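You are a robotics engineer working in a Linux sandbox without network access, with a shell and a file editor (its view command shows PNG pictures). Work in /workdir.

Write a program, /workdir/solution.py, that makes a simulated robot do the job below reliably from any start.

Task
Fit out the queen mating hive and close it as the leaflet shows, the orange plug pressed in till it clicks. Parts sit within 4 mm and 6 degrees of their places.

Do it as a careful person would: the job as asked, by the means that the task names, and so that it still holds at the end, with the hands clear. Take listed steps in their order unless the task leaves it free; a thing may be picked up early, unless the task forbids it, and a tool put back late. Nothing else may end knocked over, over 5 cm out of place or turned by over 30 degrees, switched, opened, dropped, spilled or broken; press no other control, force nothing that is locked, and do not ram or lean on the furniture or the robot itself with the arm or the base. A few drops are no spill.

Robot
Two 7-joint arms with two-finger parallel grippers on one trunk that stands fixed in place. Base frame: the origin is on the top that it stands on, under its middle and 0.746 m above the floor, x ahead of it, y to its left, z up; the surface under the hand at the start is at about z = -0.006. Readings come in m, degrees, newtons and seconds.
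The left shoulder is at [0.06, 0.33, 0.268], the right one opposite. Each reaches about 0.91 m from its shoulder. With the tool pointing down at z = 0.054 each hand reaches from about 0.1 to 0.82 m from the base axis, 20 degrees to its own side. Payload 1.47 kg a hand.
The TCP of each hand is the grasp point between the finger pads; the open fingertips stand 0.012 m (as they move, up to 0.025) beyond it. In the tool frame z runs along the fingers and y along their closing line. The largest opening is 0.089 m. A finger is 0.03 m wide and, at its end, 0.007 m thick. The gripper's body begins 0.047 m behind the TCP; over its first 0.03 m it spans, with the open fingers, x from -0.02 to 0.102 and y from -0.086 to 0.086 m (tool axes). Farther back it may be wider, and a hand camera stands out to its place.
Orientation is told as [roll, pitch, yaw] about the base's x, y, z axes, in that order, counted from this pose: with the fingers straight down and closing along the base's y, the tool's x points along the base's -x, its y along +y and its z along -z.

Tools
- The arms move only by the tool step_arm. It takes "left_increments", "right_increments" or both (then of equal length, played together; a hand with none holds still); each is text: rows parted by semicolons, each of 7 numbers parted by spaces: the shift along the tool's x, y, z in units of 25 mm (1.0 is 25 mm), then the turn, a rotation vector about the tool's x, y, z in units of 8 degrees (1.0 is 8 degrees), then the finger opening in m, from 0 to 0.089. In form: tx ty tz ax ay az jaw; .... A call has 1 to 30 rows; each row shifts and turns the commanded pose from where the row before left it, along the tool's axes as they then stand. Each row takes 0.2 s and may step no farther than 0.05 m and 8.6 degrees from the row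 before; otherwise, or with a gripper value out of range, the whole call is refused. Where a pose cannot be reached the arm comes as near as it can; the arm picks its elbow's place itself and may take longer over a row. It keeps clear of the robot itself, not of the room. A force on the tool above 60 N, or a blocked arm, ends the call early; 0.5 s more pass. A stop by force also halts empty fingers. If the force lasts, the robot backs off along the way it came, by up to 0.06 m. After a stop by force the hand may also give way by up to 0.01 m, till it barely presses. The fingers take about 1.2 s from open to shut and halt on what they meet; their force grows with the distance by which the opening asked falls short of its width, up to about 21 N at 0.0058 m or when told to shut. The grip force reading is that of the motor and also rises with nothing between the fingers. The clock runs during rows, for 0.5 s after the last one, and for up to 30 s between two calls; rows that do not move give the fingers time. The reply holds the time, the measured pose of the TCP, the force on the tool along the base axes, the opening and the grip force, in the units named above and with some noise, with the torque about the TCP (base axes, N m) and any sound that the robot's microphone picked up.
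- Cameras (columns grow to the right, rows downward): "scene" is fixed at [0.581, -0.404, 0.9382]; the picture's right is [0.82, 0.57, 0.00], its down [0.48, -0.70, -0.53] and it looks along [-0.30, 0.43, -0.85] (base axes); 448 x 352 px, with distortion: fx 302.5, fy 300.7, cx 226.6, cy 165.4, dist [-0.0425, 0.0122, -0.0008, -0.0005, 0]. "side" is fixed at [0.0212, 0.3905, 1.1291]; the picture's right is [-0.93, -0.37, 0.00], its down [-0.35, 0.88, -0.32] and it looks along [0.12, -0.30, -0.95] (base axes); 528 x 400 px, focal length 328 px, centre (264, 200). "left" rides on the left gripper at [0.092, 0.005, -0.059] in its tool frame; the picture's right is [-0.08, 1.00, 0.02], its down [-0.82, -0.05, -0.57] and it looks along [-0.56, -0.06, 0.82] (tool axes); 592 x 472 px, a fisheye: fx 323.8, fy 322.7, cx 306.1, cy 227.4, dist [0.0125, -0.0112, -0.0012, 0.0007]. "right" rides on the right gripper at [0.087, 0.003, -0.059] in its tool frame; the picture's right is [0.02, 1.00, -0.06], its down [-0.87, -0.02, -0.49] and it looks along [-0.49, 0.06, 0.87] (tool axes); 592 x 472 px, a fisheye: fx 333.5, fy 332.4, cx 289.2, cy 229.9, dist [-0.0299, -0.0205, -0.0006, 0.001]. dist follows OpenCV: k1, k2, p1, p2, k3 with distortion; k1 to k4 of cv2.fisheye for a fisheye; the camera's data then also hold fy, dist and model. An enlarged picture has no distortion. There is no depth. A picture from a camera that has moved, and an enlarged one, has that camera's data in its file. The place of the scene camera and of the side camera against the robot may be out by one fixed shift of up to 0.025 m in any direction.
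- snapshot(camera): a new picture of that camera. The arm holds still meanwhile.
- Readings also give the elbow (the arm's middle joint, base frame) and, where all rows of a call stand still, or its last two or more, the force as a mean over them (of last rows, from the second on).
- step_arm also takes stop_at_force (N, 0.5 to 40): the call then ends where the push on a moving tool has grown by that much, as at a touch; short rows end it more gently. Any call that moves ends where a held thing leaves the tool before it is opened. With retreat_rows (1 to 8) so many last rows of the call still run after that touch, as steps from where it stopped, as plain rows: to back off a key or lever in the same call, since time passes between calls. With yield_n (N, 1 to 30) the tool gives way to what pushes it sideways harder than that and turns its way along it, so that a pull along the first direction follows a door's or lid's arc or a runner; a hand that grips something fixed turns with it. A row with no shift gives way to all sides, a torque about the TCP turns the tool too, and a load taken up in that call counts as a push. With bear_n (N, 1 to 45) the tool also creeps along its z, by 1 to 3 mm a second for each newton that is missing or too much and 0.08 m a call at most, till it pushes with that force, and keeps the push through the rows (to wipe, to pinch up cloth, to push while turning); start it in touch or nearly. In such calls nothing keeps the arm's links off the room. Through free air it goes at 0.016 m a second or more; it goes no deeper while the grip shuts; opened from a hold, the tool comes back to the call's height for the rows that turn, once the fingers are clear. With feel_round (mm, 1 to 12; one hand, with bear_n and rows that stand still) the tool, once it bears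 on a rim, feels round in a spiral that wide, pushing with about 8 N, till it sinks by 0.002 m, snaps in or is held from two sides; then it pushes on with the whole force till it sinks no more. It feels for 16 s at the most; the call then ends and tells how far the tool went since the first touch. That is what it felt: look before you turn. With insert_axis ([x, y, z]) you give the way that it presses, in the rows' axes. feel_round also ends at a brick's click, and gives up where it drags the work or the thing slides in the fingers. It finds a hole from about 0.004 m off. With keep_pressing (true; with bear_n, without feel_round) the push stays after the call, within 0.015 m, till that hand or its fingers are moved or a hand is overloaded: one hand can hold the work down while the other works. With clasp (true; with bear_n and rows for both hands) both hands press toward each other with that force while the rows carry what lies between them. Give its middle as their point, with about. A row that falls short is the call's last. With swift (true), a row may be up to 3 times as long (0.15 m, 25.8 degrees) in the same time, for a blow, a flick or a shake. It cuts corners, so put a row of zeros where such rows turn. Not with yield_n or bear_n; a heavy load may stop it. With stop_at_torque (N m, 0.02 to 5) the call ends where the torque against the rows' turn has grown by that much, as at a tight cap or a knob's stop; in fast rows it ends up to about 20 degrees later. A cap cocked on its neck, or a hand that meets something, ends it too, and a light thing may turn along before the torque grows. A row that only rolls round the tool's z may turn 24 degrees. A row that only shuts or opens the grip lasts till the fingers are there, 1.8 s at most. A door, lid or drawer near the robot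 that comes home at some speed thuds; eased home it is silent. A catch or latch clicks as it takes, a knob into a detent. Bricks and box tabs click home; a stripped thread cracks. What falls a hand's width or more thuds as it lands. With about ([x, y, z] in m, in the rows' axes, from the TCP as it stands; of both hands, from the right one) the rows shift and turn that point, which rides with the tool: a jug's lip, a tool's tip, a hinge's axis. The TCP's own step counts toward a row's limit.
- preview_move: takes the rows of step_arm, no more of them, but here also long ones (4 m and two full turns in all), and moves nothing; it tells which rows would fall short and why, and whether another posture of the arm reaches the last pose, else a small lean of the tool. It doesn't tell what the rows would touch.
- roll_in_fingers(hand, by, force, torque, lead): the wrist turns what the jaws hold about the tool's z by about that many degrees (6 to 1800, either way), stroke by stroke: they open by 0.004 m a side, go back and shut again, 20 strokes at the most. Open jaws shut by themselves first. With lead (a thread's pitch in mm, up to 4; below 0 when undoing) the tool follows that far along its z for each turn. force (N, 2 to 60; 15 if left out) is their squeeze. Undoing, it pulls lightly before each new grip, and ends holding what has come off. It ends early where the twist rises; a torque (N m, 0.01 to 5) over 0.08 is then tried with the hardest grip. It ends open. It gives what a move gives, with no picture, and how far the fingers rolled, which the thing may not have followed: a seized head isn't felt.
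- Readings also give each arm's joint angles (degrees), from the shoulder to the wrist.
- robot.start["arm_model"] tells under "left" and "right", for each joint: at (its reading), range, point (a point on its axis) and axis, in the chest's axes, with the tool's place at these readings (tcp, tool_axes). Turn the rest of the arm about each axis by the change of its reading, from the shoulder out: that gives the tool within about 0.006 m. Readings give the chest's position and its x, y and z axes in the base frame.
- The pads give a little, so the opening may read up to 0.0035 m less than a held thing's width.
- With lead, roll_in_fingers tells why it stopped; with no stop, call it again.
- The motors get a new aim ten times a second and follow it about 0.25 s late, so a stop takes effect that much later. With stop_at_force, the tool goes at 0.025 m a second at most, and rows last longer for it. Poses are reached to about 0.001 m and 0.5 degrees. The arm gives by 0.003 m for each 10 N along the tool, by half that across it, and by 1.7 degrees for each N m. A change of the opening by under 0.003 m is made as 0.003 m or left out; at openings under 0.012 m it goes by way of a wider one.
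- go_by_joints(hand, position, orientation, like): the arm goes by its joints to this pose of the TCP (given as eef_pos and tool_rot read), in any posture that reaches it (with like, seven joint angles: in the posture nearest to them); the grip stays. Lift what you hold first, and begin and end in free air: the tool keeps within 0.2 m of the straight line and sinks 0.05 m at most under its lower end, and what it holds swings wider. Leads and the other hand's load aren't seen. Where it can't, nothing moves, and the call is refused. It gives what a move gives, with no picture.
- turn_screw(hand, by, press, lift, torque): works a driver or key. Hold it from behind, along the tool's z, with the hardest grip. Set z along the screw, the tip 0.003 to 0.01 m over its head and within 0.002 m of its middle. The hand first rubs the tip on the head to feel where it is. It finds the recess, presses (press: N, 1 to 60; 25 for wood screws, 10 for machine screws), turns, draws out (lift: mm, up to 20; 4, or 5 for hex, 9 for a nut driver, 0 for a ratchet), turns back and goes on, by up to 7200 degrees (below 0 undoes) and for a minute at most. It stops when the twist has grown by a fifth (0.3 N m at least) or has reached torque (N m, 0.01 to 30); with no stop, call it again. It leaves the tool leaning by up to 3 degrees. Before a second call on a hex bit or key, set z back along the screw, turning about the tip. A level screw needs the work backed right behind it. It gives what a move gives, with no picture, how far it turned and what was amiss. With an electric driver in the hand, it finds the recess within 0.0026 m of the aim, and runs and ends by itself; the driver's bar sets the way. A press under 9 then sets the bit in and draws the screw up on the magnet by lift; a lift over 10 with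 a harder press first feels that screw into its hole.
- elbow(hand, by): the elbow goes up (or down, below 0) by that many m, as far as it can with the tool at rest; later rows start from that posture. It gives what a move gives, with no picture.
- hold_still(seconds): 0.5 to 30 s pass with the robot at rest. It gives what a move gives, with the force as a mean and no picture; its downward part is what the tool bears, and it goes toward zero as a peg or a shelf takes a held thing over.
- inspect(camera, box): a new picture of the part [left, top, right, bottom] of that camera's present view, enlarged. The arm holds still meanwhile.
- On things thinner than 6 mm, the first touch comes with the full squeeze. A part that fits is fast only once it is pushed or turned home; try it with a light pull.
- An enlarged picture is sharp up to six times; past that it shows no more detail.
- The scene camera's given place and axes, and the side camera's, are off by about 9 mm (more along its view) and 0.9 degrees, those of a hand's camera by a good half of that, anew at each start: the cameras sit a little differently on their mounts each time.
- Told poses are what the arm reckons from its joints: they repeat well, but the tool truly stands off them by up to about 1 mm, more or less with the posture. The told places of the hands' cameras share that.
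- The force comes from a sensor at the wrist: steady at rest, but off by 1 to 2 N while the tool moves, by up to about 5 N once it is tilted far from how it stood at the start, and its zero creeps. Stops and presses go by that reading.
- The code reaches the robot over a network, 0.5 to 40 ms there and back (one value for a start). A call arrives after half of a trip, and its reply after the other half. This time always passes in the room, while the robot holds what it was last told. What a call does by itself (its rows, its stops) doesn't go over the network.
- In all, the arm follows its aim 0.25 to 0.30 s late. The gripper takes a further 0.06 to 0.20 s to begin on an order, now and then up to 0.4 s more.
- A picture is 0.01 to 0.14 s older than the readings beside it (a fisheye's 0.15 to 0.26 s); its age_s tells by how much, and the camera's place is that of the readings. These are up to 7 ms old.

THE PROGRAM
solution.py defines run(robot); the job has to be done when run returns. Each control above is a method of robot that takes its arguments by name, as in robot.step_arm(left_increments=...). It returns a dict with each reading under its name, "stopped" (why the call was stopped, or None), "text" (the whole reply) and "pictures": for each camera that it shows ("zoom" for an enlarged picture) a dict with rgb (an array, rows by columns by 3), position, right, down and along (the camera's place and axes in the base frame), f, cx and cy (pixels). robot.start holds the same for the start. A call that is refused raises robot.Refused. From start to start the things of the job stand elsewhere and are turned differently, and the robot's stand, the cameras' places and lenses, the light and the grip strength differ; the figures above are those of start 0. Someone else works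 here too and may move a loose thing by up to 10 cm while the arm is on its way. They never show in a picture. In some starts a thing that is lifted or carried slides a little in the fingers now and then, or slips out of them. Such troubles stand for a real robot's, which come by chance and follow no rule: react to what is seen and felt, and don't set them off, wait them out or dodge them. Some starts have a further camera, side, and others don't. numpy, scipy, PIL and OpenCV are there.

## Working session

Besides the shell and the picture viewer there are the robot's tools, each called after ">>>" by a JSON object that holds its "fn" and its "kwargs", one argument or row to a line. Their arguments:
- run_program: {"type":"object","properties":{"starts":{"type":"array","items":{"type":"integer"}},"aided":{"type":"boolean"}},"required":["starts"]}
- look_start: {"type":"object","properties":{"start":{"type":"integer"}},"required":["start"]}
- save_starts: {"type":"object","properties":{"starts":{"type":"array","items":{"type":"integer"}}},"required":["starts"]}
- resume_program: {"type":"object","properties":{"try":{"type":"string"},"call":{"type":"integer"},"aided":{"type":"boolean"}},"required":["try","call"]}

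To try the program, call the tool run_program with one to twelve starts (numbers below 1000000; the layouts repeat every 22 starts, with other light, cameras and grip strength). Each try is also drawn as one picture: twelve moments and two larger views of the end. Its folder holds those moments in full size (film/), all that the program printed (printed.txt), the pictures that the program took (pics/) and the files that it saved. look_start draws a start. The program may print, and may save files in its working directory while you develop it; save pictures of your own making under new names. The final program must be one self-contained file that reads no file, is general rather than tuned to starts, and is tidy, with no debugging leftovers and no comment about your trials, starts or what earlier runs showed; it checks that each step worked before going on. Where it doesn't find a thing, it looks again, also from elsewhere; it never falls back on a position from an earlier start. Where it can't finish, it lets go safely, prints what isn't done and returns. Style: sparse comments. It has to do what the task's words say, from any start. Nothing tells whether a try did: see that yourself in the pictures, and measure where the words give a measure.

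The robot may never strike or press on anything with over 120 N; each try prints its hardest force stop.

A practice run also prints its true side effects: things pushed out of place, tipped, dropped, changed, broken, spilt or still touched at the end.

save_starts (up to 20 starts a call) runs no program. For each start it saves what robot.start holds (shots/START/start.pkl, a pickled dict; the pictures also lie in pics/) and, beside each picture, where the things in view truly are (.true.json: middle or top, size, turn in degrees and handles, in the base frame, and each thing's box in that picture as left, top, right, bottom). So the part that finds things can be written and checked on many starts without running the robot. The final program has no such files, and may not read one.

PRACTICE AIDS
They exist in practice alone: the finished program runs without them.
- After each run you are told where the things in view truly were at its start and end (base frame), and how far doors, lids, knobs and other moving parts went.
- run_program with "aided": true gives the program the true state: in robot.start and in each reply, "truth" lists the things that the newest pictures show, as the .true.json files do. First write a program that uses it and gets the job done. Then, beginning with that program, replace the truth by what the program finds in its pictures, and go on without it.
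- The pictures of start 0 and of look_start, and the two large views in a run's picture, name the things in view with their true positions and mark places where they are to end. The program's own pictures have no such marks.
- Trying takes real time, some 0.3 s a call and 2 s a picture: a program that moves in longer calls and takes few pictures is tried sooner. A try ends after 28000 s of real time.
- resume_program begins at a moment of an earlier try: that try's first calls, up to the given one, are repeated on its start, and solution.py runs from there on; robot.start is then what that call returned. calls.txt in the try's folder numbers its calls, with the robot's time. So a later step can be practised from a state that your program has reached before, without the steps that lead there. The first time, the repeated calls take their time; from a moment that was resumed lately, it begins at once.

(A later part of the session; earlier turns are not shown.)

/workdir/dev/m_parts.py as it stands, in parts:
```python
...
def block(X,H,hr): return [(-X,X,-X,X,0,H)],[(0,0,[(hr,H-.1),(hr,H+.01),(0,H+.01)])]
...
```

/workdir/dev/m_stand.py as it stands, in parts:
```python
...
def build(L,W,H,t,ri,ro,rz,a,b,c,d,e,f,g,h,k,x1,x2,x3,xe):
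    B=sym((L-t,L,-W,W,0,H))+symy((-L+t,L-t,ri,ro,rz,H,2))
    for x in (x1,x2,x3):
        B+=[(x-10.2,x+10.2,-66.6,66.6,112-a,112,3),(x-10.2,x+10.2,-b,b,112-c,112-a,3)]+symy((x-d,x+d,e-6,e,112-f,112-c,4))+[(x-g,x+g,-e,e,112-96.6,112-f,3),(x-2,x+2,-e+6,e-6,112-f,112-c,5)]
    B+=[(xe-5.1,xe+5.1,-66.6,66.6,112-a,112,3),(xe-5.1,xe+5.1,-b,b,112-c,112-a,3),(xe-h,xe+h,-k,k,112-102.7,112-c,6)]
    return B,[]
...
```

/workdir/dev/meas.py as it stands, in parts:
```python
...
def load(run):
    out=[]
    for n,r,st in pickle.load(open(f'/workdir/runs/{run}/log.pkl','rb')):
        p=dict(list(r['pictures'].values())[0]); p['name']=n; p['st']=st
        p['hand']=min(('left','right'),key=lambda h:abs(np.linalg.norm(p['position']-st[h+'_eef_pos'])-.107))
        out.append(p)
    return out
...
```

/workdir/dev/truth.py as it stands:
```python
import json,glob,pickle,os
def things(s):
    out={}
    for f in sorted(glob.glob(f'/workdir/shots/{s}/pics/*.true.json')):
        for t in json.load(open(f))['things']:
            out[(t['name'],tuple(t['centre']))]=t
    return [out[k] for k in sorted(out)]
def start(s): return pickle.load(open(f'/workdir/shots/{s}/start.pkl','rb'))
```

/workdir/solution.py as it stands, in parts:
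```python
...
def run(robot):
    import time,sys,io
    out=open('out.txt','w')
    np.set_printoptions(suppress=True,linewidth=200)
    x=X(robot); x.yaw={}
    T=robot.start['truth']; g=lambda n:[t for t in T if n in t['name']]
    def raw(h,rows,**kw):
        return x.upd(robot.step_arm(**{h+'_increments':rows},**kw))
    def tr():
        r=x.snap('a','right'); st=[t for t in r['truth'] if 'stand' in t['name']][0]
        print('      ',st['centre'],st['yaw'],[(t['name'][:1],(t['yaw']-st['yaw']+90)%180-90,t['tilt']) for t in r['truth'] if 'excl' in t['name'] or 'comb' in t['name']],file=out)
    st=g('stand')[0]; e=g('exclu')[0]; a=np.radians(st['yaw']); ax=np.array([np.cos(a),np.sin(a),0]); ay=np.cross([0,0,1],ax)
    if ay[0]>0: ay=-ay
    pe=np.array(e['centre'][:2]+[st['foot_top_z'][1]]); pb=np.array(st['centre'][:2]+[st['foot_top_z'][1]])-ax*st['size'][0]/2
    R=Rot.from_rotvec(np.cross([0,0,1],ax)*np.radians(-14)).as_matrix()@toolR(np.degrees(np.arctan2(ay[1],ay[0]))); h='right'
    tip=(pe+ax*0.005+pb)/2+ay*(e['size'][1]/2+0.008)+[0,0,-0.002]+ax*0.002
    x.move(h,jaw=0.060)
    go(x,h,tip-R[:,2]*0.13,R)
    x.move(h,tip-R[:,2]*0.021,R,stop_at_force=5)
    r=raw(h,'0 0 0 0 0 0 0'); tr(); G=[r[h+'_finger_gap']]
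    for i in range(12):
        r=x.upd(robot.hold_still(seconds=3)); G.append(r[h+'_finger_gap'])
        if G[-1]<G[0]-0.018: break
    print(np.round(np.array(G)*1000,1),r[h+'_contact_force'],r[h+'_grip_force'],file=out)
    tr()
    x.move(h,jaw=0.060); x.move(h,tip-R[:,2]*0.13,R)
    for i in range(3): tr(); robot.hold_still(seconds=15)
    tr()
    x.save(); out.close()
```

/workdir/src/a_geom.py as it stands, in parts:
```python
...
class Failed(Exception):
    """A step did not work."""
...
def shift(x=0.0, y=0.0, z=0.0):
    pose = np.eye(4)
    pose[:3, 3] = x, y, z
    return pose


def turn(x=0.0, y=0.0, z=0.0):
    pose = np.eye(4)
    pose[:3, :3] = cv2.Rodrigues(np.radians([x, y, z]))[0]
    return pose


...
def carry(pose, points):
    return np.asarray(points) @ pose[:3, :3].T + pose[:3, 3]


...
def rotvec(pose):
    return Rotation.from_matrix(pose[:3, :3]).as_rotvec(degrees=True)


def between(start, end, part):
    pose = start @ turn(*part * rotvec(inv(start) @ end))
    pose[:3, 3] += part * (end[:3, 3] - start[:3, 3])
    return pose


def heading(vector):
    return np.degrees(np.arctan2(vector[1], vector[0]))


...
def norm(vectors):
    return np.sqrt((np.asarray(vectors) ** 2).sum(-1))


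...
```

```bash
cd /workdir && cat > src/b_shapes.py <<'EOF'
# ---------------------------------------------------------------- shapes, in mm at nominal size

WOOD, BLUE, WHITE, GREY, BROWN, ORANGE, DARK = range(1, 8)


def mirror_x(block):
    return [block, (-block[1], -block[0], *block[2:])]


def mirror_y(block):
    return [block, (*block[:2], -block[3], -block[2], *block[4:])]


def slab(x, y, low, high, paint):
    return [(-x, x, -y, y, low, high, paint)]


def walls(inner, outer, low, high, paint):
    return (mirror_x((inner[0], outer[0], -outer[1], outer[1], low, high, paint))
            + mirror_y((-inner[0], inner[0], inner[1], outer[1], low, high, paint)))


class Shape:
    """Blocks (x0, x1, y0, y1, z0, z1, paint) and upright rounds (x, y, radius, z0, z1, paint)."""

    def __init__(self, blocks=(), rounds=()):
        self.blocks = np.array(blocks, float).reshape(-1, 7)
        self.rounds = np.array(rounds, float).reshape(-1, 6)
        hulls = [(x - r, x + r, y - r, y + r, low, high) for x, y, r, low, high, _ in rounds]
        hulls = np.vstack([self.blocks[:, :6], np.reshape(hulls, (-1, 6))])
        self.low, self.high = hulls[:, 0::2], hulls[:, 1::2]
        self.height = self.high[:, 2].max()


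FRAME_X = (16.0, -18.2, -52.4, -86.6)
SPACERS = ((-103.2, -97.9), (-75.4, -63.6), (-41.2, -29.4), (-7.0, 4.8), (27.1, 35.2), (47.1, 103.2))
BOX = Shape(walls((112.3, 67), (119.2, 73.9), 12, 124, BLUE) + slab(119.2, 73.9, 0, 12, WOOD)
            + mirror_x((103.2, 112.3, -67, 67, 12, 118, WOOD))
            + mirror_y((-103.2, 103.2, 57.8, 67, 12, 108, WOOD))
            + [block for ends in SPACERS for block in mirror_y((*ends, 57.8, 67, 108, 118, WOOD))]
            + mirror_x((119.2, 130.5, -60, 60, 86, 95, BLUE)) + [(-60.4, -0.3, -104, -73.9, 0, 9, WOOD)])
FEEDER = Shape(slab(25.3, 55.2, 0, 3, WHITE) + walls((22.4, 52.3), (25.3, 55.2), 3, 103, WHITE)
               + slab(22.4, 4, 3, 103, WHITE))
FLOAT = Shape(slab(20, 20, 0, 8, WOOD), [(0, 0, 6, 8, 96, WOOD)])
EXCLUDER = Shape(slab(5, 65.5, 95, 101, WOOD) + slab(5, 56, 87, 95, WOOD) + slab(2, 56, 0, 87, GREY))
FRAME = Shape(slab(10, 65.5, 89, 95, WOOD) + slab(10, 55.7, 81, 89, WOOD) + slab(7, 52, 0, 4, WOOD)
              + mirror_y((-8.9, 8.9, 47, 52, 4, 81, WOOD)) + slab(4, 47, 4, 81, BROWN))
LID = Shape(slab(34, 65.5, 0, 8, WOOD), [(0, 0, 9.8, 8, 30, BROWN)])
CROWN = Shape(slab(75.5, 65.5, 0, 8, WOOD),
              [(-42, 0, 9.8, 8, 30, BROWN), (42, 0, 9.8, 8, 30, BROWN), (0, 0, 6, 7, 8.01, DARK)])
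PLUG = Shape(rounds=[(0, 0, 3.3, 0, 6, WOOD), (0, 0, 4.8, 6, 20, WOOD), (0, 0, 5.7, 20, 28, ORANGE),
                     (0, 0, 11, 28, 45, ORANGE)])
ROOF = Shape(walls((122, 77), (129.5, 84.5), 0, 58, GREY) + slab(130.5, 85.5, 58, 60, GREY)
             + slab(48.5, 10, 60, 82, BROWN))
BLOCK = Shape(slab(20, 20, 0, 36, WOOD), [(0, 0, 6.6, 35, 36.01, DARK)])


def stand_shape(length, width, height):
    x, y = length / 2, width / 2
    return Shape(mirror_x((x - 11.5, x, -y, y, 0, height, WOOD))
                 + mirror_y((11.5 - x, x - 11.5, 0.727 * y, 0.9 * y, height - 16, height, WOOD)))


class Thing:
    def __init__(self, name, shape, pose, scale=1.0):
        self.name, self.shape, self.pose, self.scale = name, shape, pose, scale

    def put(self, pose):
        return Thing(self.name, self.shape, pose, self.scale)

    def at(self, x=0.0, y=0.0, z=0.0):
        return self.pose @ shift(*np.array([x, y, z]) * self.scale * MM)

    def world(self, points):
        return carry(self.pose, np.asarray(points) * self.scale * MM)

    def local(self, points):
        return carry(inv(self.pose), points) / (self.scale * MM)

    def distance(self, points):
        points = self.local(points)[..., None, :]
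        gaps = np.maximum(self.shape.low - points, points - self.shape.high)
        return (norm(np.maximum(gaps, 0)) + np.minimum(gaps.max(-1), 0)).min(-1) * self.scale * MM

    def outline(self):
        ranges = zip(self.shape.low.min(0), self.shape.high.max(0))
        return self.world(list(itertools.product(*[np.linspace(a, b, 3) for a, b in ranges])))
EOF
cat > src/d_arm.py <<'EOF'
# ---------------------------------------------------------------- arms

UPPER_ARM = np.array([0.0525, 0.0, 0.293])
FOREARM = np.array([-0.0775, 0.0, 0.3425])
HAND = np.array([-0.076, 0.0, 0.2469])
FLANGE = np.diag([-1.0, -1.0, 1.0])
WIDEST = 0.089


def hinge(axis, angle):
    i, j = (axis + 1) % 3, (axis + 2) % 3
    matrix = np.zeros(np.shape(angle) + (3, 3))
    matrix[..., axis, axis] = 1
    matrix[..., i, i] = matrix[..., j, j] = np.cos(angle)
    matrix[..., j, i] = np.sin(angle)
    matrix[..., i, j] = -np.sin(angle)
    return matrix


def fingertip(gap):
    """How far the fingertips stand beyond the TCP."""
    return np.sqrt(0.055 ** 2 - (gap / 2 - 0.009) ** 2) - 0.030


def gripper_balls(gap):
    tip, half = fingertip(gap) / MM, gap / 2 / MM
    side = [(x, half + 3.5, tip - z, 3.5) for x in (-11.5, 0, 11.5) for z in (3.5, 15, 30)]
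    side += [(0, half + 7, tip - 17, 7), (0, half + 8, tip - 42, 10), (0, 36 + 0.7 * half, -44, 15),
             (0, 24, -70, 27), (0, 18, -110, 34)]
    middle = [(-34, 0, -98, 24), (89, 3, -68, 24), (55, 0, -100, 12), (0, 0, -150, 42), (0, 0, -195, 45),
              (0, 0, -245, 48)]
    return np.array(side + [(x, -y, z, r) for x, y, z, r in side] + middle) * MM


def rod(start, end, radius, count):
    return np.column_stack([np.linspace(start, end, count), np.full(count, radius)])


def ball_gap(some, others):
    return (norm(some[:, None, :3] - others[:, :3]) - some[:, None, 3] - others[:, 3]).min()


class Arm:
    def __init__(self, robot, side, readings):
        self.robot, self.side, self.readings = robot, side, readings
        model = robot.start["arm_model"][side]
        self.shoulder = np.add(model["point"][1], robot.start["chest position"])
        self.limits = np.array(model["range"])
        self.signs = np.array([-1, 1, -1, 1, -1, 1, -1]) if side == "left" else np.ones(7)
        self.jaw = min(self.gap, WIDEST)
        self.other = None
        self.load = None

    @property
    def pose(self):
        pose = shift(*self.readings[self.side + "_eef_pos"])
        pose[:3, :3] = Rotation.from_euler("xyz", self.readings[self.side + "_tool_rot"], degrees=True).as_matrix()
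        return pose @ FINGERS_DOWN

    @property
    def joints(self):
        return np.array(self.readings[self.side + "_joint angles"])

    @property
    def force(self):
        return np.array(self.readings[self.side + "_contact_force"])

    @property
    def gap(self):
        return self.readings[self.side + "_finger_gap"]

    def links(self, joints):
        q = np.radians(joints * self.signs)
        upper = hinge(2, q[0]) @ hinge(1, q[1]) @ hinge(2, q[2])
        fore = upper @ hinge(1, q[3])
        hand = fore @ hinge(2, q[4]) @ hinge(1, q[5])
        elbow = self.shoulder + upper @ UPPER_ARM
        wrist = elbow + fore @ FOREARM
        pose = shift(*wrist + hand @ HAND)
        pose[:3, :3] = hand @ hinge(2, q[6]) @ FLANGE
        return elbow, wrist - 0.23 * fore[:, 2], wrist, pose

    def postures(self, pose):
        """All joint angles that reach the pose, by a sweep of the last joint; the easiest come first."""
        q7 = np.radians(np.arange(-170, 170.1, 0.5))
        hand = pose[:3, :3] @ FLANGE @ hinge(2, -q7)
        wrist = pose[:3, 3] - self.shoulder - hand @ HAND
        bend = (norm(wrist) ** 2 - UPPER_ARM @ UPPER_ARM - FOREARM @ FOREARM) / (2 * norm(UPPER_ARM) * norm(FOREARM))
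        q7, hand, wrist, bend = (a[np.abs(bend) < 0.97] for a in (q7, hand, wrist, bend))
        q4 = np.arccos(bend) + np.arctan2(*UPPER_ARM[::2]) - np.arctan2(*FOREARM[::2])
        v, w = hinge(1, -q4) @ UPPER_ARM + FOREARM, np.einsum("nji,nj->ni", hand, wrist)
        found = []
        for wrist_way, shoulder_way in itertools.product((1, -1), repeat=2):
            with np.errstate(invalid="ignore"):
                q6 = wrist_way * np.arccos(v[:, 2] / norm(w[:, ::2])) - np.arctan2(w[:, 0], w[:, 2])
                q5 = np.arctan2(0, v[:, 0]) - np.arctan2(w[:, 1], np.cos(q6) * w[:, 0] + np.sin(q6) * w[:, 2])
                upper = shoulder_way * hand @ hinge(1, -q6) @ hinge(2, -q5) @ hinge(1, -q4)
                q2 = shoulder_way * np.arccos(shoulder_way * upper[:, 2, 2])
            q1, q3 = np.arctan2(upper[:, 1, 2], upper[:, 0, 2]), np.arctan2(upper[:, 2, 1], -upper[:, 2, 0])
            found.append(np.column_stack([q1, q2, q3, q4, q5, q6, q7]))
        found = (np.degrees(np.vstack(found)) * self.signs + 180) % 360 - 180
        room = np.minimum(found - self.limits[:, 0], self.limits[:, 1] - found).min(1)
        found = found[room > 4]
        return found[np.argsort(self.strain(found))]

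    def strain(self, joints):
        room = np.minimum(joints - self.limits[:, 0], self.limits[:, 1] - joints)
        return (joints / 60) ** 2 @ [0.02, 0, 1, 0, 0.3, 0, 0] + np.exp(-room / 8).sum(-1)

    def balls(self, joints, gap):
        """The hand and the rest of the arm, each as balls (x, y, z, radius)."""
        elbow, crook, wrist, pose = self.links(joints)
        hand = gripper_balls(gap)
        hand[:, :3] = carry(pose, hand[:, :3])
        return hand, np.vstack([rod(self.shoulder, elbow, 0.07, 5), rod(crook, wrist, 0.055, 5)])

    def own_room(self, joints, gap, load=None):
        """The least gap to the robot's own parts."""
        hand, arm = self.balls(joints, gap)
        if load is not None:
            points = carry(self.links(joints)[3], load.outline())
            hand = np.vstack([hand, np.column_stack([points, np.zeros(len(points))])])
        foot = rod(self.shoulder * [1, 1, 0], self.shoulder, 0.065, 8)
        rest = np.vstack([foot * [1, -1, 1, 1], rod((-0.02, 0, 0), (-0.08, 0, 0.6), 0.035, 12),
                          *self.other.balls(self.other.joints, self.other.gap)])
        return min(ball_gap(np.vstack([hand, arm[-1:]]), np.vstack([foot, arm[:3]])),
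                   ball_gap(np.vstack([hand, arm]), rest))

    def room(self, joints, gap, things, load=None):
        """The least gap to the things."""
        balls = np.vstack(self.balls(joints, gap))
        if load is not None:
            points = carry(self.links(joints)[3], load.outline())
            balls = np.vstack([balls, np.column_stack([points, np.zeros(len(points))])])
        return min((thing.distance(balls[:, :3]) - balls[:, 3]).min() for thing in things)

    def posture(self, pose, gap=0.03):
        options = self.postures(pose)
        for joints in options[[i for i in (0, 8, 20, 40, 80, 160) if i < len(options)]]:
            if self.own_room(joints, gap) > 0.004:
                return joints
        return None

    def call(self, control, **arguments):
        try:
            reply = getattr(self.robot, control)(**arguments)
        except self.robot.Refused as refusal:
            raise Failed(f"{control} was refused: {refusal}") from None
        self.readings.update(reply)
        return reply

    def rows(self, target, step):
        start = self.pose
        way, rotation = target[:3, 3] - start[:3, 3], rotvec(inv(start) @ target)
        count = int(max(1, np.ceil(norm(way) / step), np.ceil(norm(rotation) / 8)))
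        return [" ".join(f"{value:.5f}" for value in (*way @ between(start, target, i / count)[:3, :3] / count / 0.025,
                                                      *rotation / count / 8, self.jaw)) for i in range(count)]

    def line(self, target, step=0.04, **guard):
        """Moves in a straight line; tells why it stopped early, if it did."""
        rows = self.rows(target, step)
        for i in range(0, len(rows), 30):
            reply = self.call("step_arm", **{self.side + "_increments": "; ".join(rows[i:i + 30])}, **guard)
            if reply["stopped"]:
                return reply["stopped"]
        return None

    def rise(self, height, step=0.04, **guard):
        return self.line(shift(z=height) @ self.pose, step, **guard)

    def settle(self, target):
        for _ in range(4):
            miss = inv(self.pose) @ target
            if norm(miss[:3, 3]) < 0.35 * MM and norm(rotvec(miss)) < 0.3:
                break
            self.line(target)

    def set_jaw(self, opening):
        self.jaw = float(np.clip(opening, 0, WIDEST))
        self.line(self.pose)

    def wait(self, seconds):
        self.call("hold_still", seconds=seconds)

    def drawn_in(self, joints):
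        """A high, folded posture that faces the same way as the given one."""
        pose = self.links(joints)[3]
        facing = heading(pose[:3, 3] - self.shoulder)
        return np.array([np.clip(facing, -165, 165) * self.signs[0], -22, 0, 105, 0, 97, joints[6]])

    def travel(self, goal, things):
        """Goes through free air to the goal's joint angles, by the most direct route that is clear."""
        start = self.joints
        first, last = self.drawn_in(start), self.drawn_in(goal)

        def clearance(joints):
            return min(self.room(joints, self.gap, things, self.load), self.own_room(joints, self.gap, self.load) + 0.02)

        needed = min(0.025, clearance(start) - 0.002, clearance(goal) - 0.002)
        for route in ([start, goal], [start, first, goal], [start, last, goal], [start, first, last, goal]):
            legs = list(zip(route, route[1:]))
            if all(clearance(joints) > needed for a, b in legs
                   for joints in np.linspace(a, b, 3 + int(np.abs(b - a).max() / 6))):
                break
        else:
            raise Failed(f"the {self.side} arm has no clear way")
        for a, b in legs:
            count = 1 + int((np.abs(b - a) / [80, 60, 60, 90, 90, 90, 400]).max())
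            for joints in np.linspace(a, b, count + 1)[1:]:
                pose = self.links(joints)[3]
                angles = Rotation.from_matrix((pose @ FINGERS_DOWN)[:3, :3]).as_euler("xyz", degrees=True)
                reply = self.call("go_by_joints", hand=self.side, position=pose[:3, 3].tolist(),
                                  orientation=angles.tolist(), like=joints.tolist())
                if reply["stopped"]:
                    raise Failed(reply["stopped"])

    def park(self, things):
        goal = np.array([-55, -15, 0, 100, 0, 95, np.clip(self.joints[6], -150, 150)])
        if np.abs(goal - self.joints).max() > 10:
            self.travel(goal, things)
EOF
cat > dev/t_common.py <<'EOF'
import pickle, time
np.set_printoptions(suppress=True, linewidth=200, precision=2)
_out = [None]
def log(*a):
    if _out[0] is None: _out[0] = open('out.txt', 'w')
    print(*a, file=_out[0], flush=True)
SHAPES = {'blue hive box': BOX, 'comb frame': FRAME, 'cork float': FLOAT, 'crown board': CROWN, 'hive roof': ROOF, 'narrow feeder lid': LID,
          'orange queen cell plug': PLUG, 'plug block': BLOCK, 'white syrup feeder': FEEDER, 'wire queen excluder': EXCLUDER}
def true_thing(t):
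    size = np.array(t['size']) / MM
    pose = shift(*t['centre'][:2], t['foot_top_z'][0]) @ turn(z=t['yaw'])
    if t['name'] == 'frame stand': return Thing(t['name'], stand_shape(*size), pose)
    if t['name'] not in SHAPES:
        y = np.linspace(-size[1] / 2, size[1] / 2, 7)
        return Thing(t['name'], Shape([(-size[0] / 2, size[0] / 2, y[i], y[i + 1], 0, size[2] * (i + 1) / 6, WHITE) for i in range(6)]), pose)
    shape = SHAPES[t['name']]; nominal = shape.high.max(0) - shape.low.min(0); s = size.max() / nominal.max()
    if shape is BOX: pose = pose @ shift(y=0.015 * s)
    return Thing(t['name'], shape, pose, s)
EOF
cat > dev/t_pull.py <<'EOF'
def run(robot):
    rd = dict(robot.start); L, R = Arm(robot, 'left', rd), Arm(robot, 'right', rd); L.other, R.other = R, L
    things = [true_thing(t) for t in robot.start['truth']]
    get = lambda n: [t for t in things if n in t.name]
    stand = get('stand')[0]; table = Thing('table', Shape(slab(2000, 2000, -100, 0, WOOD)), shift(z=stand.pose[2, 3])); things.append(table)
    L.park(things)
    def report(part):
        r = robot.snapshot(camera='right'); T = r['truth']; st = [t for t in T if 'stand' in t['name']][0]
        e = min([t for t in T if t['name'] == part.name], key=lambda t: norm(t['centre'][:2] - R.pose[:2, 3]))
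        log('  t %.0f stand' % rd['clock'], st['centre'], st['yaw'], st['tilt'], 'part', e['centre'], 'rel', (e['yaw'] - st['yaw'] + 90) % 180 - 90, e['tilt'],
            'depth %.1f' % ((e['foot_top_z'][1] - R.pose[2, 3] + fingertip(R.gap)) * 1000), 'gap %.1f' % (R.gap * 1000), 'F', R.force, rd['right_wrist_torque'], 'H', L.force)
        return e, st
    def pull(part, support):
        top = part.at(z=part.shape.height); w = part.shape.high[0, 0] * 2 * part.scale * MM
        opts = [top @ turn(z=a) @ FINGERS_DOWN @ shift(z=0.024 - fingertip(w)) for a in (90, -90)]
        opts = [(R.strain(q), i) for i, g in enumerate(opts) for q in [R.posture(g)] if q is not None]
        g = top @ turn(z=(90, -90)[min(opts)[1]]) @ FINGERS_DOWN @ shift(z=0.024 - fingertip(w))
        R.set_jaw(w + 0.012); R.travel(R.posture(shift(z=0.1) @ g), things); R.line(shift(z=0.03) @ g); R.settle(shift(z=0.03) @ g); log(R.line(g, stop_at_force=6))
        zero = R.force[2]; R.set_jaw(0); R.wait(0.5); grip = rd['right_grip_force']; gap0 = R.gap
        best = None
        others = [t for t in things if t is not stand and 'comb' not in t.name]
        for az in range(0, 360, 15):
            for tilt in (25, 35, 45, 55, 65):
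                T = shift(*support) @ turn(z=az) @ turn(y=tilt) @ FINGERS_DOWN @ shift(x=0.0135, z=0.0015 - fingertip(0))
                q = L.posture(T, 0); q2 = L.posture(shift(z=0.03) @ T @ shift(z=-0.06), 0)
                if q is None or q2 is None: continue
                c = min(L.room(q, 0, others), L.own_room(q, 0))
                if c < 0.008: continue
                sc = L.strain(q) + tilt / 40 - 60 * min(c, 0.025)
                if best is None or sc < best[0]: best = (sc, az, tilt, c, T, q2)
        log(part.name, 'grip', grip, 'holder', best and best[:4])
        if best:
            T = best[4]; L.set_jaw(0); L.travel(best[5], things); L.line(shift(z=0.012) @ T); L.settle(shift(z=0.012) @ T); hz = L.force[2]
            log(L.line(shift(z=-0.01) @ T, stop_at_force=4), (L.pose - T)[:3, 3] * 1000)
        t0 = last = rd['clock']; P = 0.7 * grip; free = 0
        while rd['clock'] - t0 < (1100 if best else 700):
            if best and L.force[2] - hz < 1.3 * P:
                L.rise(-min(0.003, (1.5 * P - L.force[2] + hz) / 2500)); L.wait(0.5)
                if L.pose[2, 3] < T[2, 3] - 0.015: log('holder slid off'); break
                continue
            why = R.rise(0.0015); R.wait(0.5); peak = zero - R.force[2]
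            if why or abs(R.gap - gap0) > 0.002: log('why', why, R.gap); break
            free = free + 1 if peak < 1.5 else 0
            if free > 5: log('free'); break
            for i in range(30):
                if peak < 1.5 or zero - R.force[2] < min(P, peak - 0.5): break
                R.wait(3)
            if rd['clock'] - t0 < 40: log('     ', peak, i, R.force, R.pose[2, 3] * 1000)
            if rd['clock'] - last > 40:
                last = rd['clock']; e, st = report(part)
                if abs((e['yaw'] - st['yaw'] + 90) % 180 - 90) > 5: break
                depth = e['foot_top_z'][1] - R.pose[2, 3] + fingertip(R.gap)
                if depth < 0.012:
                    R.rise(-(zero - R.force[2]) / 2500); R.set_jaw(w + 0.008); R.rise(depth - 0.024); zero = R.force[2]; R.set_jaw(0); log('regrip zero', zero)
        report(part); log('took', rd['clock'] - t0)
        if free <= 5:
            R.rise(-(zero - R.force[2]) / 2500); R.set_jaw(w + 0.012); R.rise(0.05)
        if best: L.rise(0.03)
        R.wait(20); report(part)
    e = get('excl')[0]; x = stand.local(e.pose[:3, 3])[0]
    try: pull(e, stand.world([np.sign(x) * (stand.shape.high[0, 0] - 7), 0, stand.shape.height]))
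    except Failed as f: log('FAILED', f)
EOF
cat > build.sh <<'EOF'
#!/bin/bash
# usage: build.sh [dev tails...]
cd /workdir
python3 - "$@" <<'PY'
import sys,glob
parts=[open(f).read().strip('\n') for f in sorted(glob.glob('src/*.py'))]+[open('dev/'+f+'.py').read() for f in sys.argv[1:]]
open('solution.py','w').write('\n\n\n'.join(parts)+'\n')
PY
python3 -c "import solution"
EOF
chmod +x build.sh; ./build.sh t_common t_pull && python3 -c "
import sys;sys.path.insert(0,'dev')
from truth import *
from solution import *
class Rb: start=start(0)
rd=dict(Rb.start);L,R=Arm(Rb,'left',rd),Arm(Rb,'right',rd);L.other,R.other=R,L
for a in(L,R):
    print((a.links(a.joints)[3]-a.pose)[:3]*1000); t=time.time(); q=a.posture(a.pose); print(q,time.time()-t,a.own_room(a.joints,.089),np.abs(a.links(q)[3]-a.pose).max())
"
```

```text
[[-0.    0.15 -0.64 -0.13]
 [ 0.15  0.    1.67 -0.19]
 [ 0.64  1.67 -0.   -0.21]]
[  28.12  -20.75   -8.15  128.68   -2.93   71.86 -158.5 ] 0.003174304962158203 0.16861575134807077 3.150691513242876e-16
[[-0.    0.5   0.19  0.09]
 [ 0.5   0.   -0.08 -0.05]
 [-0.19 -0.08  0.    0.06]]
[  37.6   -15.16   -1.05  108.43   -0.28   86.74 -143.5 ] 0.004190921783447266 0.16861574926748785 8.657132635849535e-16
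```

>>> {"fn": "run_program", "kwargs": {
  "starts": [0,1,3,8,13,14,16,19],
  "aided": true
}}

```text
start 0: the program ran to its end; ended at 847 s after 272 calls; force stops 0; side effects: none; picture: runs/013_start0/film.png
truly, at the start (base frame, m): blue hive box middle [0.348, 0.046, 0.057], turned -175.0 degrees; comb frame middle [0.43, -0.218, 0.058], turned 74.0 degrees; comb frame middle [0.417, -0.265, 0.058], turned 74.0 degrees; comb frame middle [0.404, -0.313, 0.058], turned 74.0 degrees; comb frame middle [0.39, -0.361, 0.058], turned -93.0 degrees; wire queen excluder middle [0.443, -0.173, 0.055], turned -106.0 degrees; white syrup feeder middle [0.021, -0.202, 0.046], turned 87.0 degrees; cork float middle [0.234, -0.27, 0.043], turned 162.0 degrees; cork float middle [0.091, 0.03, 0.043], turned 145.0 degrees; crown board middle [0.204, 0.497, 0.009], turned 151.0 degrees; narrow feeder lid middle [0.301, 0.321, 0.009], turned 116.0 degrees; hive roof middle [0.518, 0.447, 0.036], turned -120.0 degrees; orange queen cell plug middle [0.394, 0.194, 0.003], turned -93.0 degrees; plug block middle [0.285, 0.185, 0.012], turned -98.0 degrees; frame stand middle [0.417, -0.264, 0.042], turned -106.0 degrees; leaflet middle [0.665, -0.087, 0.131], turned -91.0 degrees
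truly, at the end (base frame, m): blue hive box middle [0.348, 0.046, 0.057], turned -175.0 degrees; comb frame middle [0.431, -0.217, 0.058], turned 74.0 degrees; comb frame middle [0.416, -0.265, 0.058], turned 74.0 degrees; comb frame middle [0.402, -0.312, 0.058], turned 74.0 degrees; comb frame middle [0.388, -0.36, 0.058], turned -94.0 degrees; wire queen excluder middle [0.444, -0.173, 0.069], turned -106.0 degrees; white syrup feeder middle [0.021, -0.202, 0.046], turned 87.0 degrees; cork float middle [0.234, -0.27, 0.043], turned 162.0 degrees; cork float middle [0.091, 0.03, 0.043], turned 145.0 degrees; crown board middle [0.204, 0.497, 0.009], turned 151.0 degrees; narrow feeder lid middle [0.301, 0.321, 0.009], turned 116.0 degrees; hive roof middle [0.518, 0.447, 0.036], turned -120.0 degrees; orange queen cell plug middle [0.394, 0.194, 0.003], turned -93.0 degrees; frame stand middle [0.417, -0.263, 0.042], turned -106.0 degrees; leaflet middle [0.665, -0.087, 0.131], turned -91.0 degrees; plug block middle [0.285, 0.185, 0.012], turned -98.0 degrees

start 1: the program ran to its end; ended at 767 s after 246 calls; force stops 0; side effects: none; picture: runs/013_start1/film.png
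truly, at the start (base frame, m): blue hive box middle [0.346, -0.07, 0.059], turned -2.0 degrees; comb frame middle [0.387, -0.376, 0.062], turned 87.0 degrees; comb frame middle [0.385, -0.426, 0.062], turned -105.0 degrees; comb frame middle [0.384, -0.476, 0.062], turned 88.0 degrees; comb frame middle [0.382, -0.525, 0.062], turned -101.0 degrees; wire queen excluder middle [0.389, -0.329, 0.059], turned -92.0 degrees; white syrup feeder middle [0.546, -0.232, 0.048], turned 173.0 degrees; cork float middle [0.305, -0.218, 0.044], turned 66.0 degrees; cork float middle [0.182, -0.185, 0.044], turned -35.0 degrees; crown board middle [0.354, 0.4, 0.009], turned 109.0 degrees; narrow feeder lid middle [0.285, 0.21, 0.009], turned 0.0 degrees; hive roof middle [0.482, 0.173, 0.037], turned 179.0 degrees; orange queen cell plug middle [0.543, -0.092, 0.002], turned 20.0 degrees; plug block middle [0.29, 0.078, 0.014], turned -72.0 degrees; frame stand middle [0.385, -0.425, 0.045], turned -92.0 degrees; leaflet middle [0.712, -0.119, 0.124], turned -95.0 degrees
truly, at the end (base frame, m): blue hive box middle [0.346, -0.07, 0.059], turned -2.0 degrees; comb frame middle [0.387, -0.376, 0.062], turned 87.0 degrees; comb frame middle [0.385, -0.425, 0.062], turned -105.0 degrees; comb frame middle [0.383, -0.475, 0.062], turned 88.0 degrees; comb frame middle [0.381, -0.524, 0.062], turned -101.0 degrees; wire queen excluder middle [0.388, -0.329, 0.069], turned -92.0 degrees; white syrup feeder middle [0.546, -0.232, 0.048], turned 173.0 degrees; cork float middle [0.305, -0.218, 0.044], turned 66.0 degrees; cork float middle [0.182, -0.185, 0.044], turned -35.0 degrees; crown board middle [0.354, 0.4, 0.009], turned 109.0 degrees; narrow feeder lid middle [0.285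, 0.21, 0.009], turned 0.0 degrees; hive roof middle [0.482, 0.173, 0.037], turned 179.0 degrees; orange queen cell plug middle [0.543, -0.092, 0.002], turned 20.0 degrees; frame stand middle [0.385, -0.424, 0.045], turned -92.0 degrees; leaflet middle [0.712, -0.119, 0.124], turned -95.0 degrees; plug block middle [0.29, 0.078, 0.014], turned -72.0 degrees

start 3: the program ran to its end; ended at 251 s after 85 calls; force stops 0; side effects: none; picture: runs/013_start3/film.png
truly, at the start (base frame, m): blue hive box middle [0.404, -0.225, 0.057], turned -119.0 degrees; comb frame middle [0.341, -0.546, 0.057], turned -81.0 degrees; comb frame middle [0.35, -0.595, 0.057], turned -81.0 degrees; comb frame middle [0.358, -0.645, 0.057], turned -81.0 degrees; comb frame middle [0.366, -0.694, 0.057], turned -81.0 degrees; wire queen excluder middle [0.334, -0.5, 0.054], turned -81.0 degrees; white syrup feeder middle [0.115, -0.617, 0.046], turned 2.0 degrees; cork float middle [0.224, -0.306, 0.042], turned 124.0 degrees; cork float middle [0.193, -0.684, 0.042], turned -75.0 degrees; crown board middle [0.29, 0.16, 0.006], turned -177.0 degrees; narrow feeder lid middle [0.125, -0.031, 0.006], turned 7.0 degrees; hive roof middle [0.56, 0.107, 0.034], turned -2.0 degrees; orange queen cell plug middle [0.12, -0.215, 0.002], turned 174.0 degrees; plug block middle [0.216, -0.075, 0.012], turned -93.0 degrees; frame stand middle [0.349, -0.595, 0.038], turned -81.0 degrees
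truly, at the end (base frame, m): blue hive box middle [0.404, -0.225, 0.057], turned -119.0 degrees; comb frame middle [0.362, -0.538, 0.056], turned -54.0 degrees; comb frame middle [0.391, -0.579, 0.056], turned -54.0 degrees; comb frame middle [0.42, -0.619, 0.056], turned -54.0 degrees; comb frame middle [0.449, -0.659, 0.056], turned -54.0 degrees; wire queen excluder middle [0.334, -0.5, 0.048], turned -82.0 degrees; white syrup feeder middle [0.115, -0.617, 0.046], turned 2.0 degrees; cork float middle [0.224, -0.306, 0.042], turned 124.0 degrees; cork float middle [0.193, -0.684, 0.042], turned -75.0 degrees; crown board middle [0.29, 0.16, 0.006], turned -177.0 degrees; narrow feeder lid middle [0.125, -0.031, 0.006], turned 7.0 degrees; hive roof middle [0.56, 0.107, 0.034], turned -2.0 degrees; orange queen cell plug middle [0.12, -0.215, 0.002], turned 174.0 degrees; frame stand middle [0.39, -0.578, 0.038], turned -54.0 degrees

start 8: the program ran to its end; ended at 777 s after 248 calls; force stops 0; side effects: none; picture: runs/013_start8/film.png
truly, at the start (base frame, m): blue hive box middle [0.429, -0.199, 0.065], turned -30.0 degrees; comb frame middle [0.466, -0.461, 0.065], turned 93.0 degrees; comb frame middle [0.467, -0.509, 0.065], turned 91.0 degrees; comb frame middle [0.467, -0.557, 0.065], turned 91.0 degrees; comb frame middle [0.467, -0.613, 0.065], turned 96.0 degrees; wire queen excluder middle [0.465, -0.416, 0.062], turned -89.0 degrees; white syrup feeder middle [0.194, -0.457, 0.054], turned -13.0 degrees; cork float middle [0.419, -0.697, 0.05], turned -9.0 degrees; cork float middle [0.147, -0.565, 0.05], turned 19.0 degrees; crown board middle [0.305, 0.137, 0.016], turned -94.0 degrees; narrow feeder lid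 middle [0.131, 0.06, 0.015], turned -128.0 degrees; hive roof middle [0.497, 0.133, 0.043], turned -105.0 degrees; orange queen cell plug middle [0.193, -0.179, 0.009], turned 4.0 degrees; frame stand middle [0.467, -0.508, 0.049], turned -89.0 degrees; plug block middle [0.268, -0.038, 0.021], turned 41.0 degrees
truly, at the end (base frame, m): blue hive box middle [0.429, -0.199, 0.065], turned -30.0 degrees; comb frame middle [0.466, -0.461, 0.065], turned 93.0 degrees; comb frame middle [0.467, -0.509, 0.065], turned 91.0 degrees; comb frame middle [0.467, -0.557, 0.065], turned 91.0 degrees; comb frame middle [0.467, -0.612, 0.065], turned 96.0 degrees; wire queen excluder middle [0.465, -0.416, 0.074], turned -89.0 degrees; white syrup feeder middle [0.194, -0.457, 0.054], turned -13.0 degrees; cork float middle [0.419, -0.697, 0.05], turned -9.0 degrees; cork float middle [0.147, -0.565, 0.05], turned 19.0 degrees; crown board middle [0.305, 0.137, 0.016], turned -94.0 degrees; narrow feeder lid middle [0.131, 0.06, 0.015], turned -128.0 degrees; hive roof middle [0.497, 0.133, 0.043], turned -105.0 degrees; orange queen cell plug middle [0.193, -0.179, 0.009], turned 4.0 degrees; frame stand middle [0.467, -0.508, 0.049], turned -89.0 degrees; leaflet middle [0.726, -0.179, 0.13], turned -85.0 degrees

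start 13: the program ran to its end; ended at 744 s after 274 calls; force stops 0; side effects: none; picture: runs/013_start13/film.png
truly, at the start (base frame, m): blue hive box middle [0.349, 0.11, 0.057], turned -1.0 degrees; comb frame middle [0.371, -0.16, 0.055], turned 90.0 degrees; comb frame middle [0.365, -0.21, 0.055], turned -97.0 degrees; comb frame middle [0.361, -0.25, 0.055], turned 83.0 degrees; comb frame middle [0.357, -0.292, 0.055], turned 79.0 degrees; wire queen excluder middle [0.376, -0.112, 0.055], turned -96.0 degrees; white syrup feeder middle [0.086, -0.198, 0.046], turned -147.0 degrees; cork float middle [0.163, 0.087, 0.042], turned 84.0 degrees; cork float middle [0.218, -0.081, 0.042], turned 84.0 degrees; crown board middle [0.239, 0.46, 0.007], turned -91.0 degrees; narrow feeder lid middle [0.519, 0.146, 0.007], turned -1.0 degrees; hive roof middle [0.491, 0.415, 0.035], turned -95.0 degrees; orange queen cell plug middle [0.343, 0.273, 0.0], turned -84.0 degrees; frame stand middle [0.365, -0.209, 0.04], turned -96.0 degrees; plug block middle [0.269, 0.324, 0.01], turned -89.0 degrees; leaflet middle [0.708, 0.114, 0.131], turned -95.0 degrees
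truly, at the end (base frame, m): blue hive box middle [0.349, 0.11, 0.057], turned -1.0 degrees; comb frame middle [0.37, -0.16, 0.055], turned 89.0 degrees; comb frame middle [0.363, -0.209, 0.055], turned -99.0 degrees; comb frame middle [0.357, -0.249, 0.055], turned 81.0 degrees; comb frame middle [0.352, -0.291, 0.055], turned 77.0 degrees; wire queen excluder middle [0.376, -0.112, 0.072], turned -96.0 degrees; white syrup feeder middle [0.086, -0.198, 0.046], turned -147.0 degrees; cork float middle [0.163, 0.087, 0.042], turned 84.0 degrees; cork float middle [0.218, -0.081, 0.042], turned 84.0 degrees; crown board middle [0.239, 0.46, 0.007], turned -91.0 degrees; narrow feeder lid middle [0.519, 0.146, 0.007], turned -1.0 degrees; hive roof middle [0.491, 0.415, 0.035], turned -95.0 degrees; orange queen cell plug middle [0.343, 0.273, 0.0], turned -84.0 degrees; frame stand middle [0.363, -0.208, 0.04], turned -98.0 degrees; leaflet middle [0.708, 0.114, 0.131], turned -95.0 degrees

start 14: the program ran to its end; ended at 186 s after 64 calls; force stops 0; side effects: none; picture: runs/013_start14/film.png
truly, at the start (base frame, m): blue hive box middle [0.399, -0.268, 0.064], turned -18.0 degrees; comb frame middle [0.541, 0.103, 0.068], turned -87.0 degrees; comb frame middle [0.539, 0.139, 0.068], turned -87.0 degrees; comb frame middle [0.536, 0.205, 0.068], turned -87.0 degrees; comb frame middle [0.534, 0.255, 0.068], turned -87.0 degrees; wire queen excluder middle [0.544, 0.056, 0.065], turned -87.0 degrees; white syrup feeder middle [0.109, -0.578, 0.053], turned -99.0 degrees; cork float middle [0.135, -0.487, 0.049], turned -107.0 degrees; cork float middle [0.203, -0.486, 0.049], turned 16.0 degrees; crown board middle [0.212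, 0.223, 0.015], turned 55.0 degrees; narrow feeder lid middle [0.386, -0.082, 0.015], turned -104.0 degrees; hive roof middle [0.355, -0.566, 0.042], turned -100.0 degrees; orange queen cell plug middle [0.531, -0.101, 0.008], turned -89.0 degrees; plug block middle [0.268, -0.036, 0.018], turned -112.0 degrees; frame stand middle [0.539, 0.153, 0.051], turned 93.0 degrees
truly, at the end (base frame, m): blue hive box middle [0.399, -0.268, 0.064], turned -18.0 degrees; comb frame middle [0.565, 0.099, 0.068], turned -116.0 degrees; comb frame middle [0.581, 0.131, 0.068], turned -116.0 degrees; comb frame middle [0.61, 0.19, 0.068], turned -116.0 degrees; comb frame middle [0.633, 0.235, 0.068], turned -116.0 degrees; wire queen excluder middle [0.541, 0.057, 0.062], turned -88.0 degrees; white syrup feeder middle [0.109, -0.578, 0.053], turned -99.0 degrees; cork float middle [0.135, -0.487, 0.049], turned -107.0 degrees; cork float middle [0.203, -0.486, 0.049], turned 16.0 degrees; crown board middle [0.212, 0.223, 0.015], turned 55.0 degrees; narrow feeder lid middle [0.386, -0.082, 0.015], turned -104.0 degrees; hive roof middle [0.355, -0.566, 0.042], turned -100.0 degrees; orange queen cell plug middle [0.531, -0.101, 0.008], turned -89.0 degrees; frame stand middle [0.587, 0.143, 0.051], turned 64.0 degrees; plug block middle [0.268, -0.036, 0.018], turned -112.0 degrees

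start 16: the program ran to its end; ended at 164 s after 65 calls; force stops 0; side effects: none; picture: runs/013_start16/film.png
truly, at the start (base frame, m): blue hive box middle [0.439, 0.022, 0.064], turned -3.0 degrees; comb frame middle [0.475, -0.205, 0.066], turned 99.0 degrees; comb frame middle [0.483, -0.254, 0.066], turned 99.0 degrees; comb frame middle [0.49, -0.302, 0.066], turned 99.0 degrees; comb frame middle [0.497, -0.35, 0.066], turned 99.0 degrees; wire queen excluder middle [0.468, -0.16, 0.063], turned -81.0 degrees; white syrup feeder middle [0.168, -0.071, 0.053], turned 161.0 degrees; cork float middle [0.18, -0.422, 0.049], turned -40.0 degrees; cork float middle [0.299, -0.353, 0.049], turned -70.0 degrees; crown board middle [0.18, 0.512, 0.014], turned -46.0 degrees; narrow feeder lid middle [0.148, 0.043, 0.014], turned -81.0 degrees; hive roof middle [0.477, 0.315, 0.041], turned 73.0 degrees; orange queen cell plug middle [0.253, 0.32, 0.01], turned 49.0 degrees; frame stand middle [0.482, -0.253, 0.049], turned -81.0 degrees; plug block middle [0.276, 0.22, 0.017], turned -81.0 degrees; leaflet middle [0.729, -0.028, 0.131], turned -91.0 degrees
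truly, at the end (base frame, m): blue hive box middle [0.439, 0.022, 0.064], turned -3.0 degrees; comb frame middle [0.454, -0.203, 0.067], turned 71.0 degrees; comb frame middle [0.438, -0.25, 0.066], turned 71.0 degrees; comb frame middle [0.422, -0.296, 0.066], turned 71.0 degrees; comb frame middle [0.406, -0.342, 0.066], turned 71.0 degrees; wire queen excluder middle [0.469, -0.161, 0.07], turned -81.0 degrees; white syrup feeder middle [0.168, -0.071, 0.053], turned 161.0 degrees; cork float middle [0.18, -0.422, 0.049], turned -40.0 degrees; cork float middle [0.299, -0.353, 0.049], turned -70.0 degrees; crown board middle [0.18, 0.512, 0.014], turned -46.0 degrees; narrow feeder lid middle [0.148, 0.043, 0.014], turned -81.0 degrees; hive roof middle [0.477, 0.315, 0.041], turned 73.0 degrees; orange queen cell plug middle [0.253, 0.32, 0.01], turned 49.0 degrees; frame stand middle [0.438, -0.249, 0.049], turned -109.0 degrees; leaflet middle [0.729, -0.028, 0.131], turned -91.0 degrees

start 19: the program ran to its end; ended at 132 s after 47 calls; force stops 0; side effects: none; picture: runs/013_start19/film.png
truly, at the start (base frame, m): blue hive box middle [0.394, 0.113, 0.065], turned 14.0 degrees; comb frame middle [0.436, -0.129, 0.065], turned -96.0 degrees; comb frame middle [0.432, -0.178, 0.065], turned -96.0 degrees; comb frame middle [0.427, -0.227, 0.065], turned -96.0 degrees; comb frame middle [0.422, -0.275, 0.065], turned -96.0 degrees; wire queen excluder middle [0.441, -0.084, 0.063], turned -96.0 degrees; white syrup feeder middle [0.205, -0.214, 0.054], turned -60.0 degrees; cork float middle [0.173, -0.032, 0.05], turned -3.0 degrees; cork float middle [0.095, 0.005, 0.05], turned -55.0 degrees; crown board middle [0.107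, 0.581, 0.014], turned 93.0 degrees; narrow feeder lid middle [0.152, 0.162, 0.014], turned -18.0 degrees; hive roof middle [0.451, 0.507, 0.042], turned -106.0 degrees; orange queen cell plug middle [0.246, 0.425, 0.01], turned 58.0 degrees; frame stand middle [0.432, -0.177, 0.048], turned -96.0 degrees; plug block middle [0.239, 0.291, 0.02], turned -147.0 degrees; leaflet middle [0.697, 0.206, 0.138], turned -96.0 degrees
truly, at the end (base frame, m): blue hive box middle [0.394, 0.113, 0.065], turned 14.0 degrees; comb frame middle [0.416, -0.123, 0.065], turned -123.0 degrees; comb frame middle [0.39, -0.165, 0.065], turned -123.0 degrees; comb frame middle [0.363, -0.206, 0.065], turned -123.0 degrees; comb frame middle [0.336, -0.247, 0.065], turned -123.0 degrees; wire queen excluder middle [0.441, -0.087, 0.064], turned -95.0 degrees; white syrup feeder middle [0.205, -0.214, 0.054], turned -60.0 degrees; cork float middle [0.173, -0.032, 0.05], turned -3.0 degrees; cork float middle [0.095, 0.005, 0.05], turned -55.0 degrees; crown board middle [0.107, 0.581, 0.014], turned 93.0 degrees; narrow feeder lid middle [0.152, 0.162, 0.014], turned -18.0 degrees; hive roof middle [0.451, 0.507, 0.042], turned -106.0 degrees; orange queen cell plug middle [0.246, 0.425, 0.01], turned 58.0 degrees; frame stand middle [0.39, -0.164, 0.048], turned -123.0 degrees; leaflet middle [0.697, 0.206, 0.138], turned -96.0 degrees
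```

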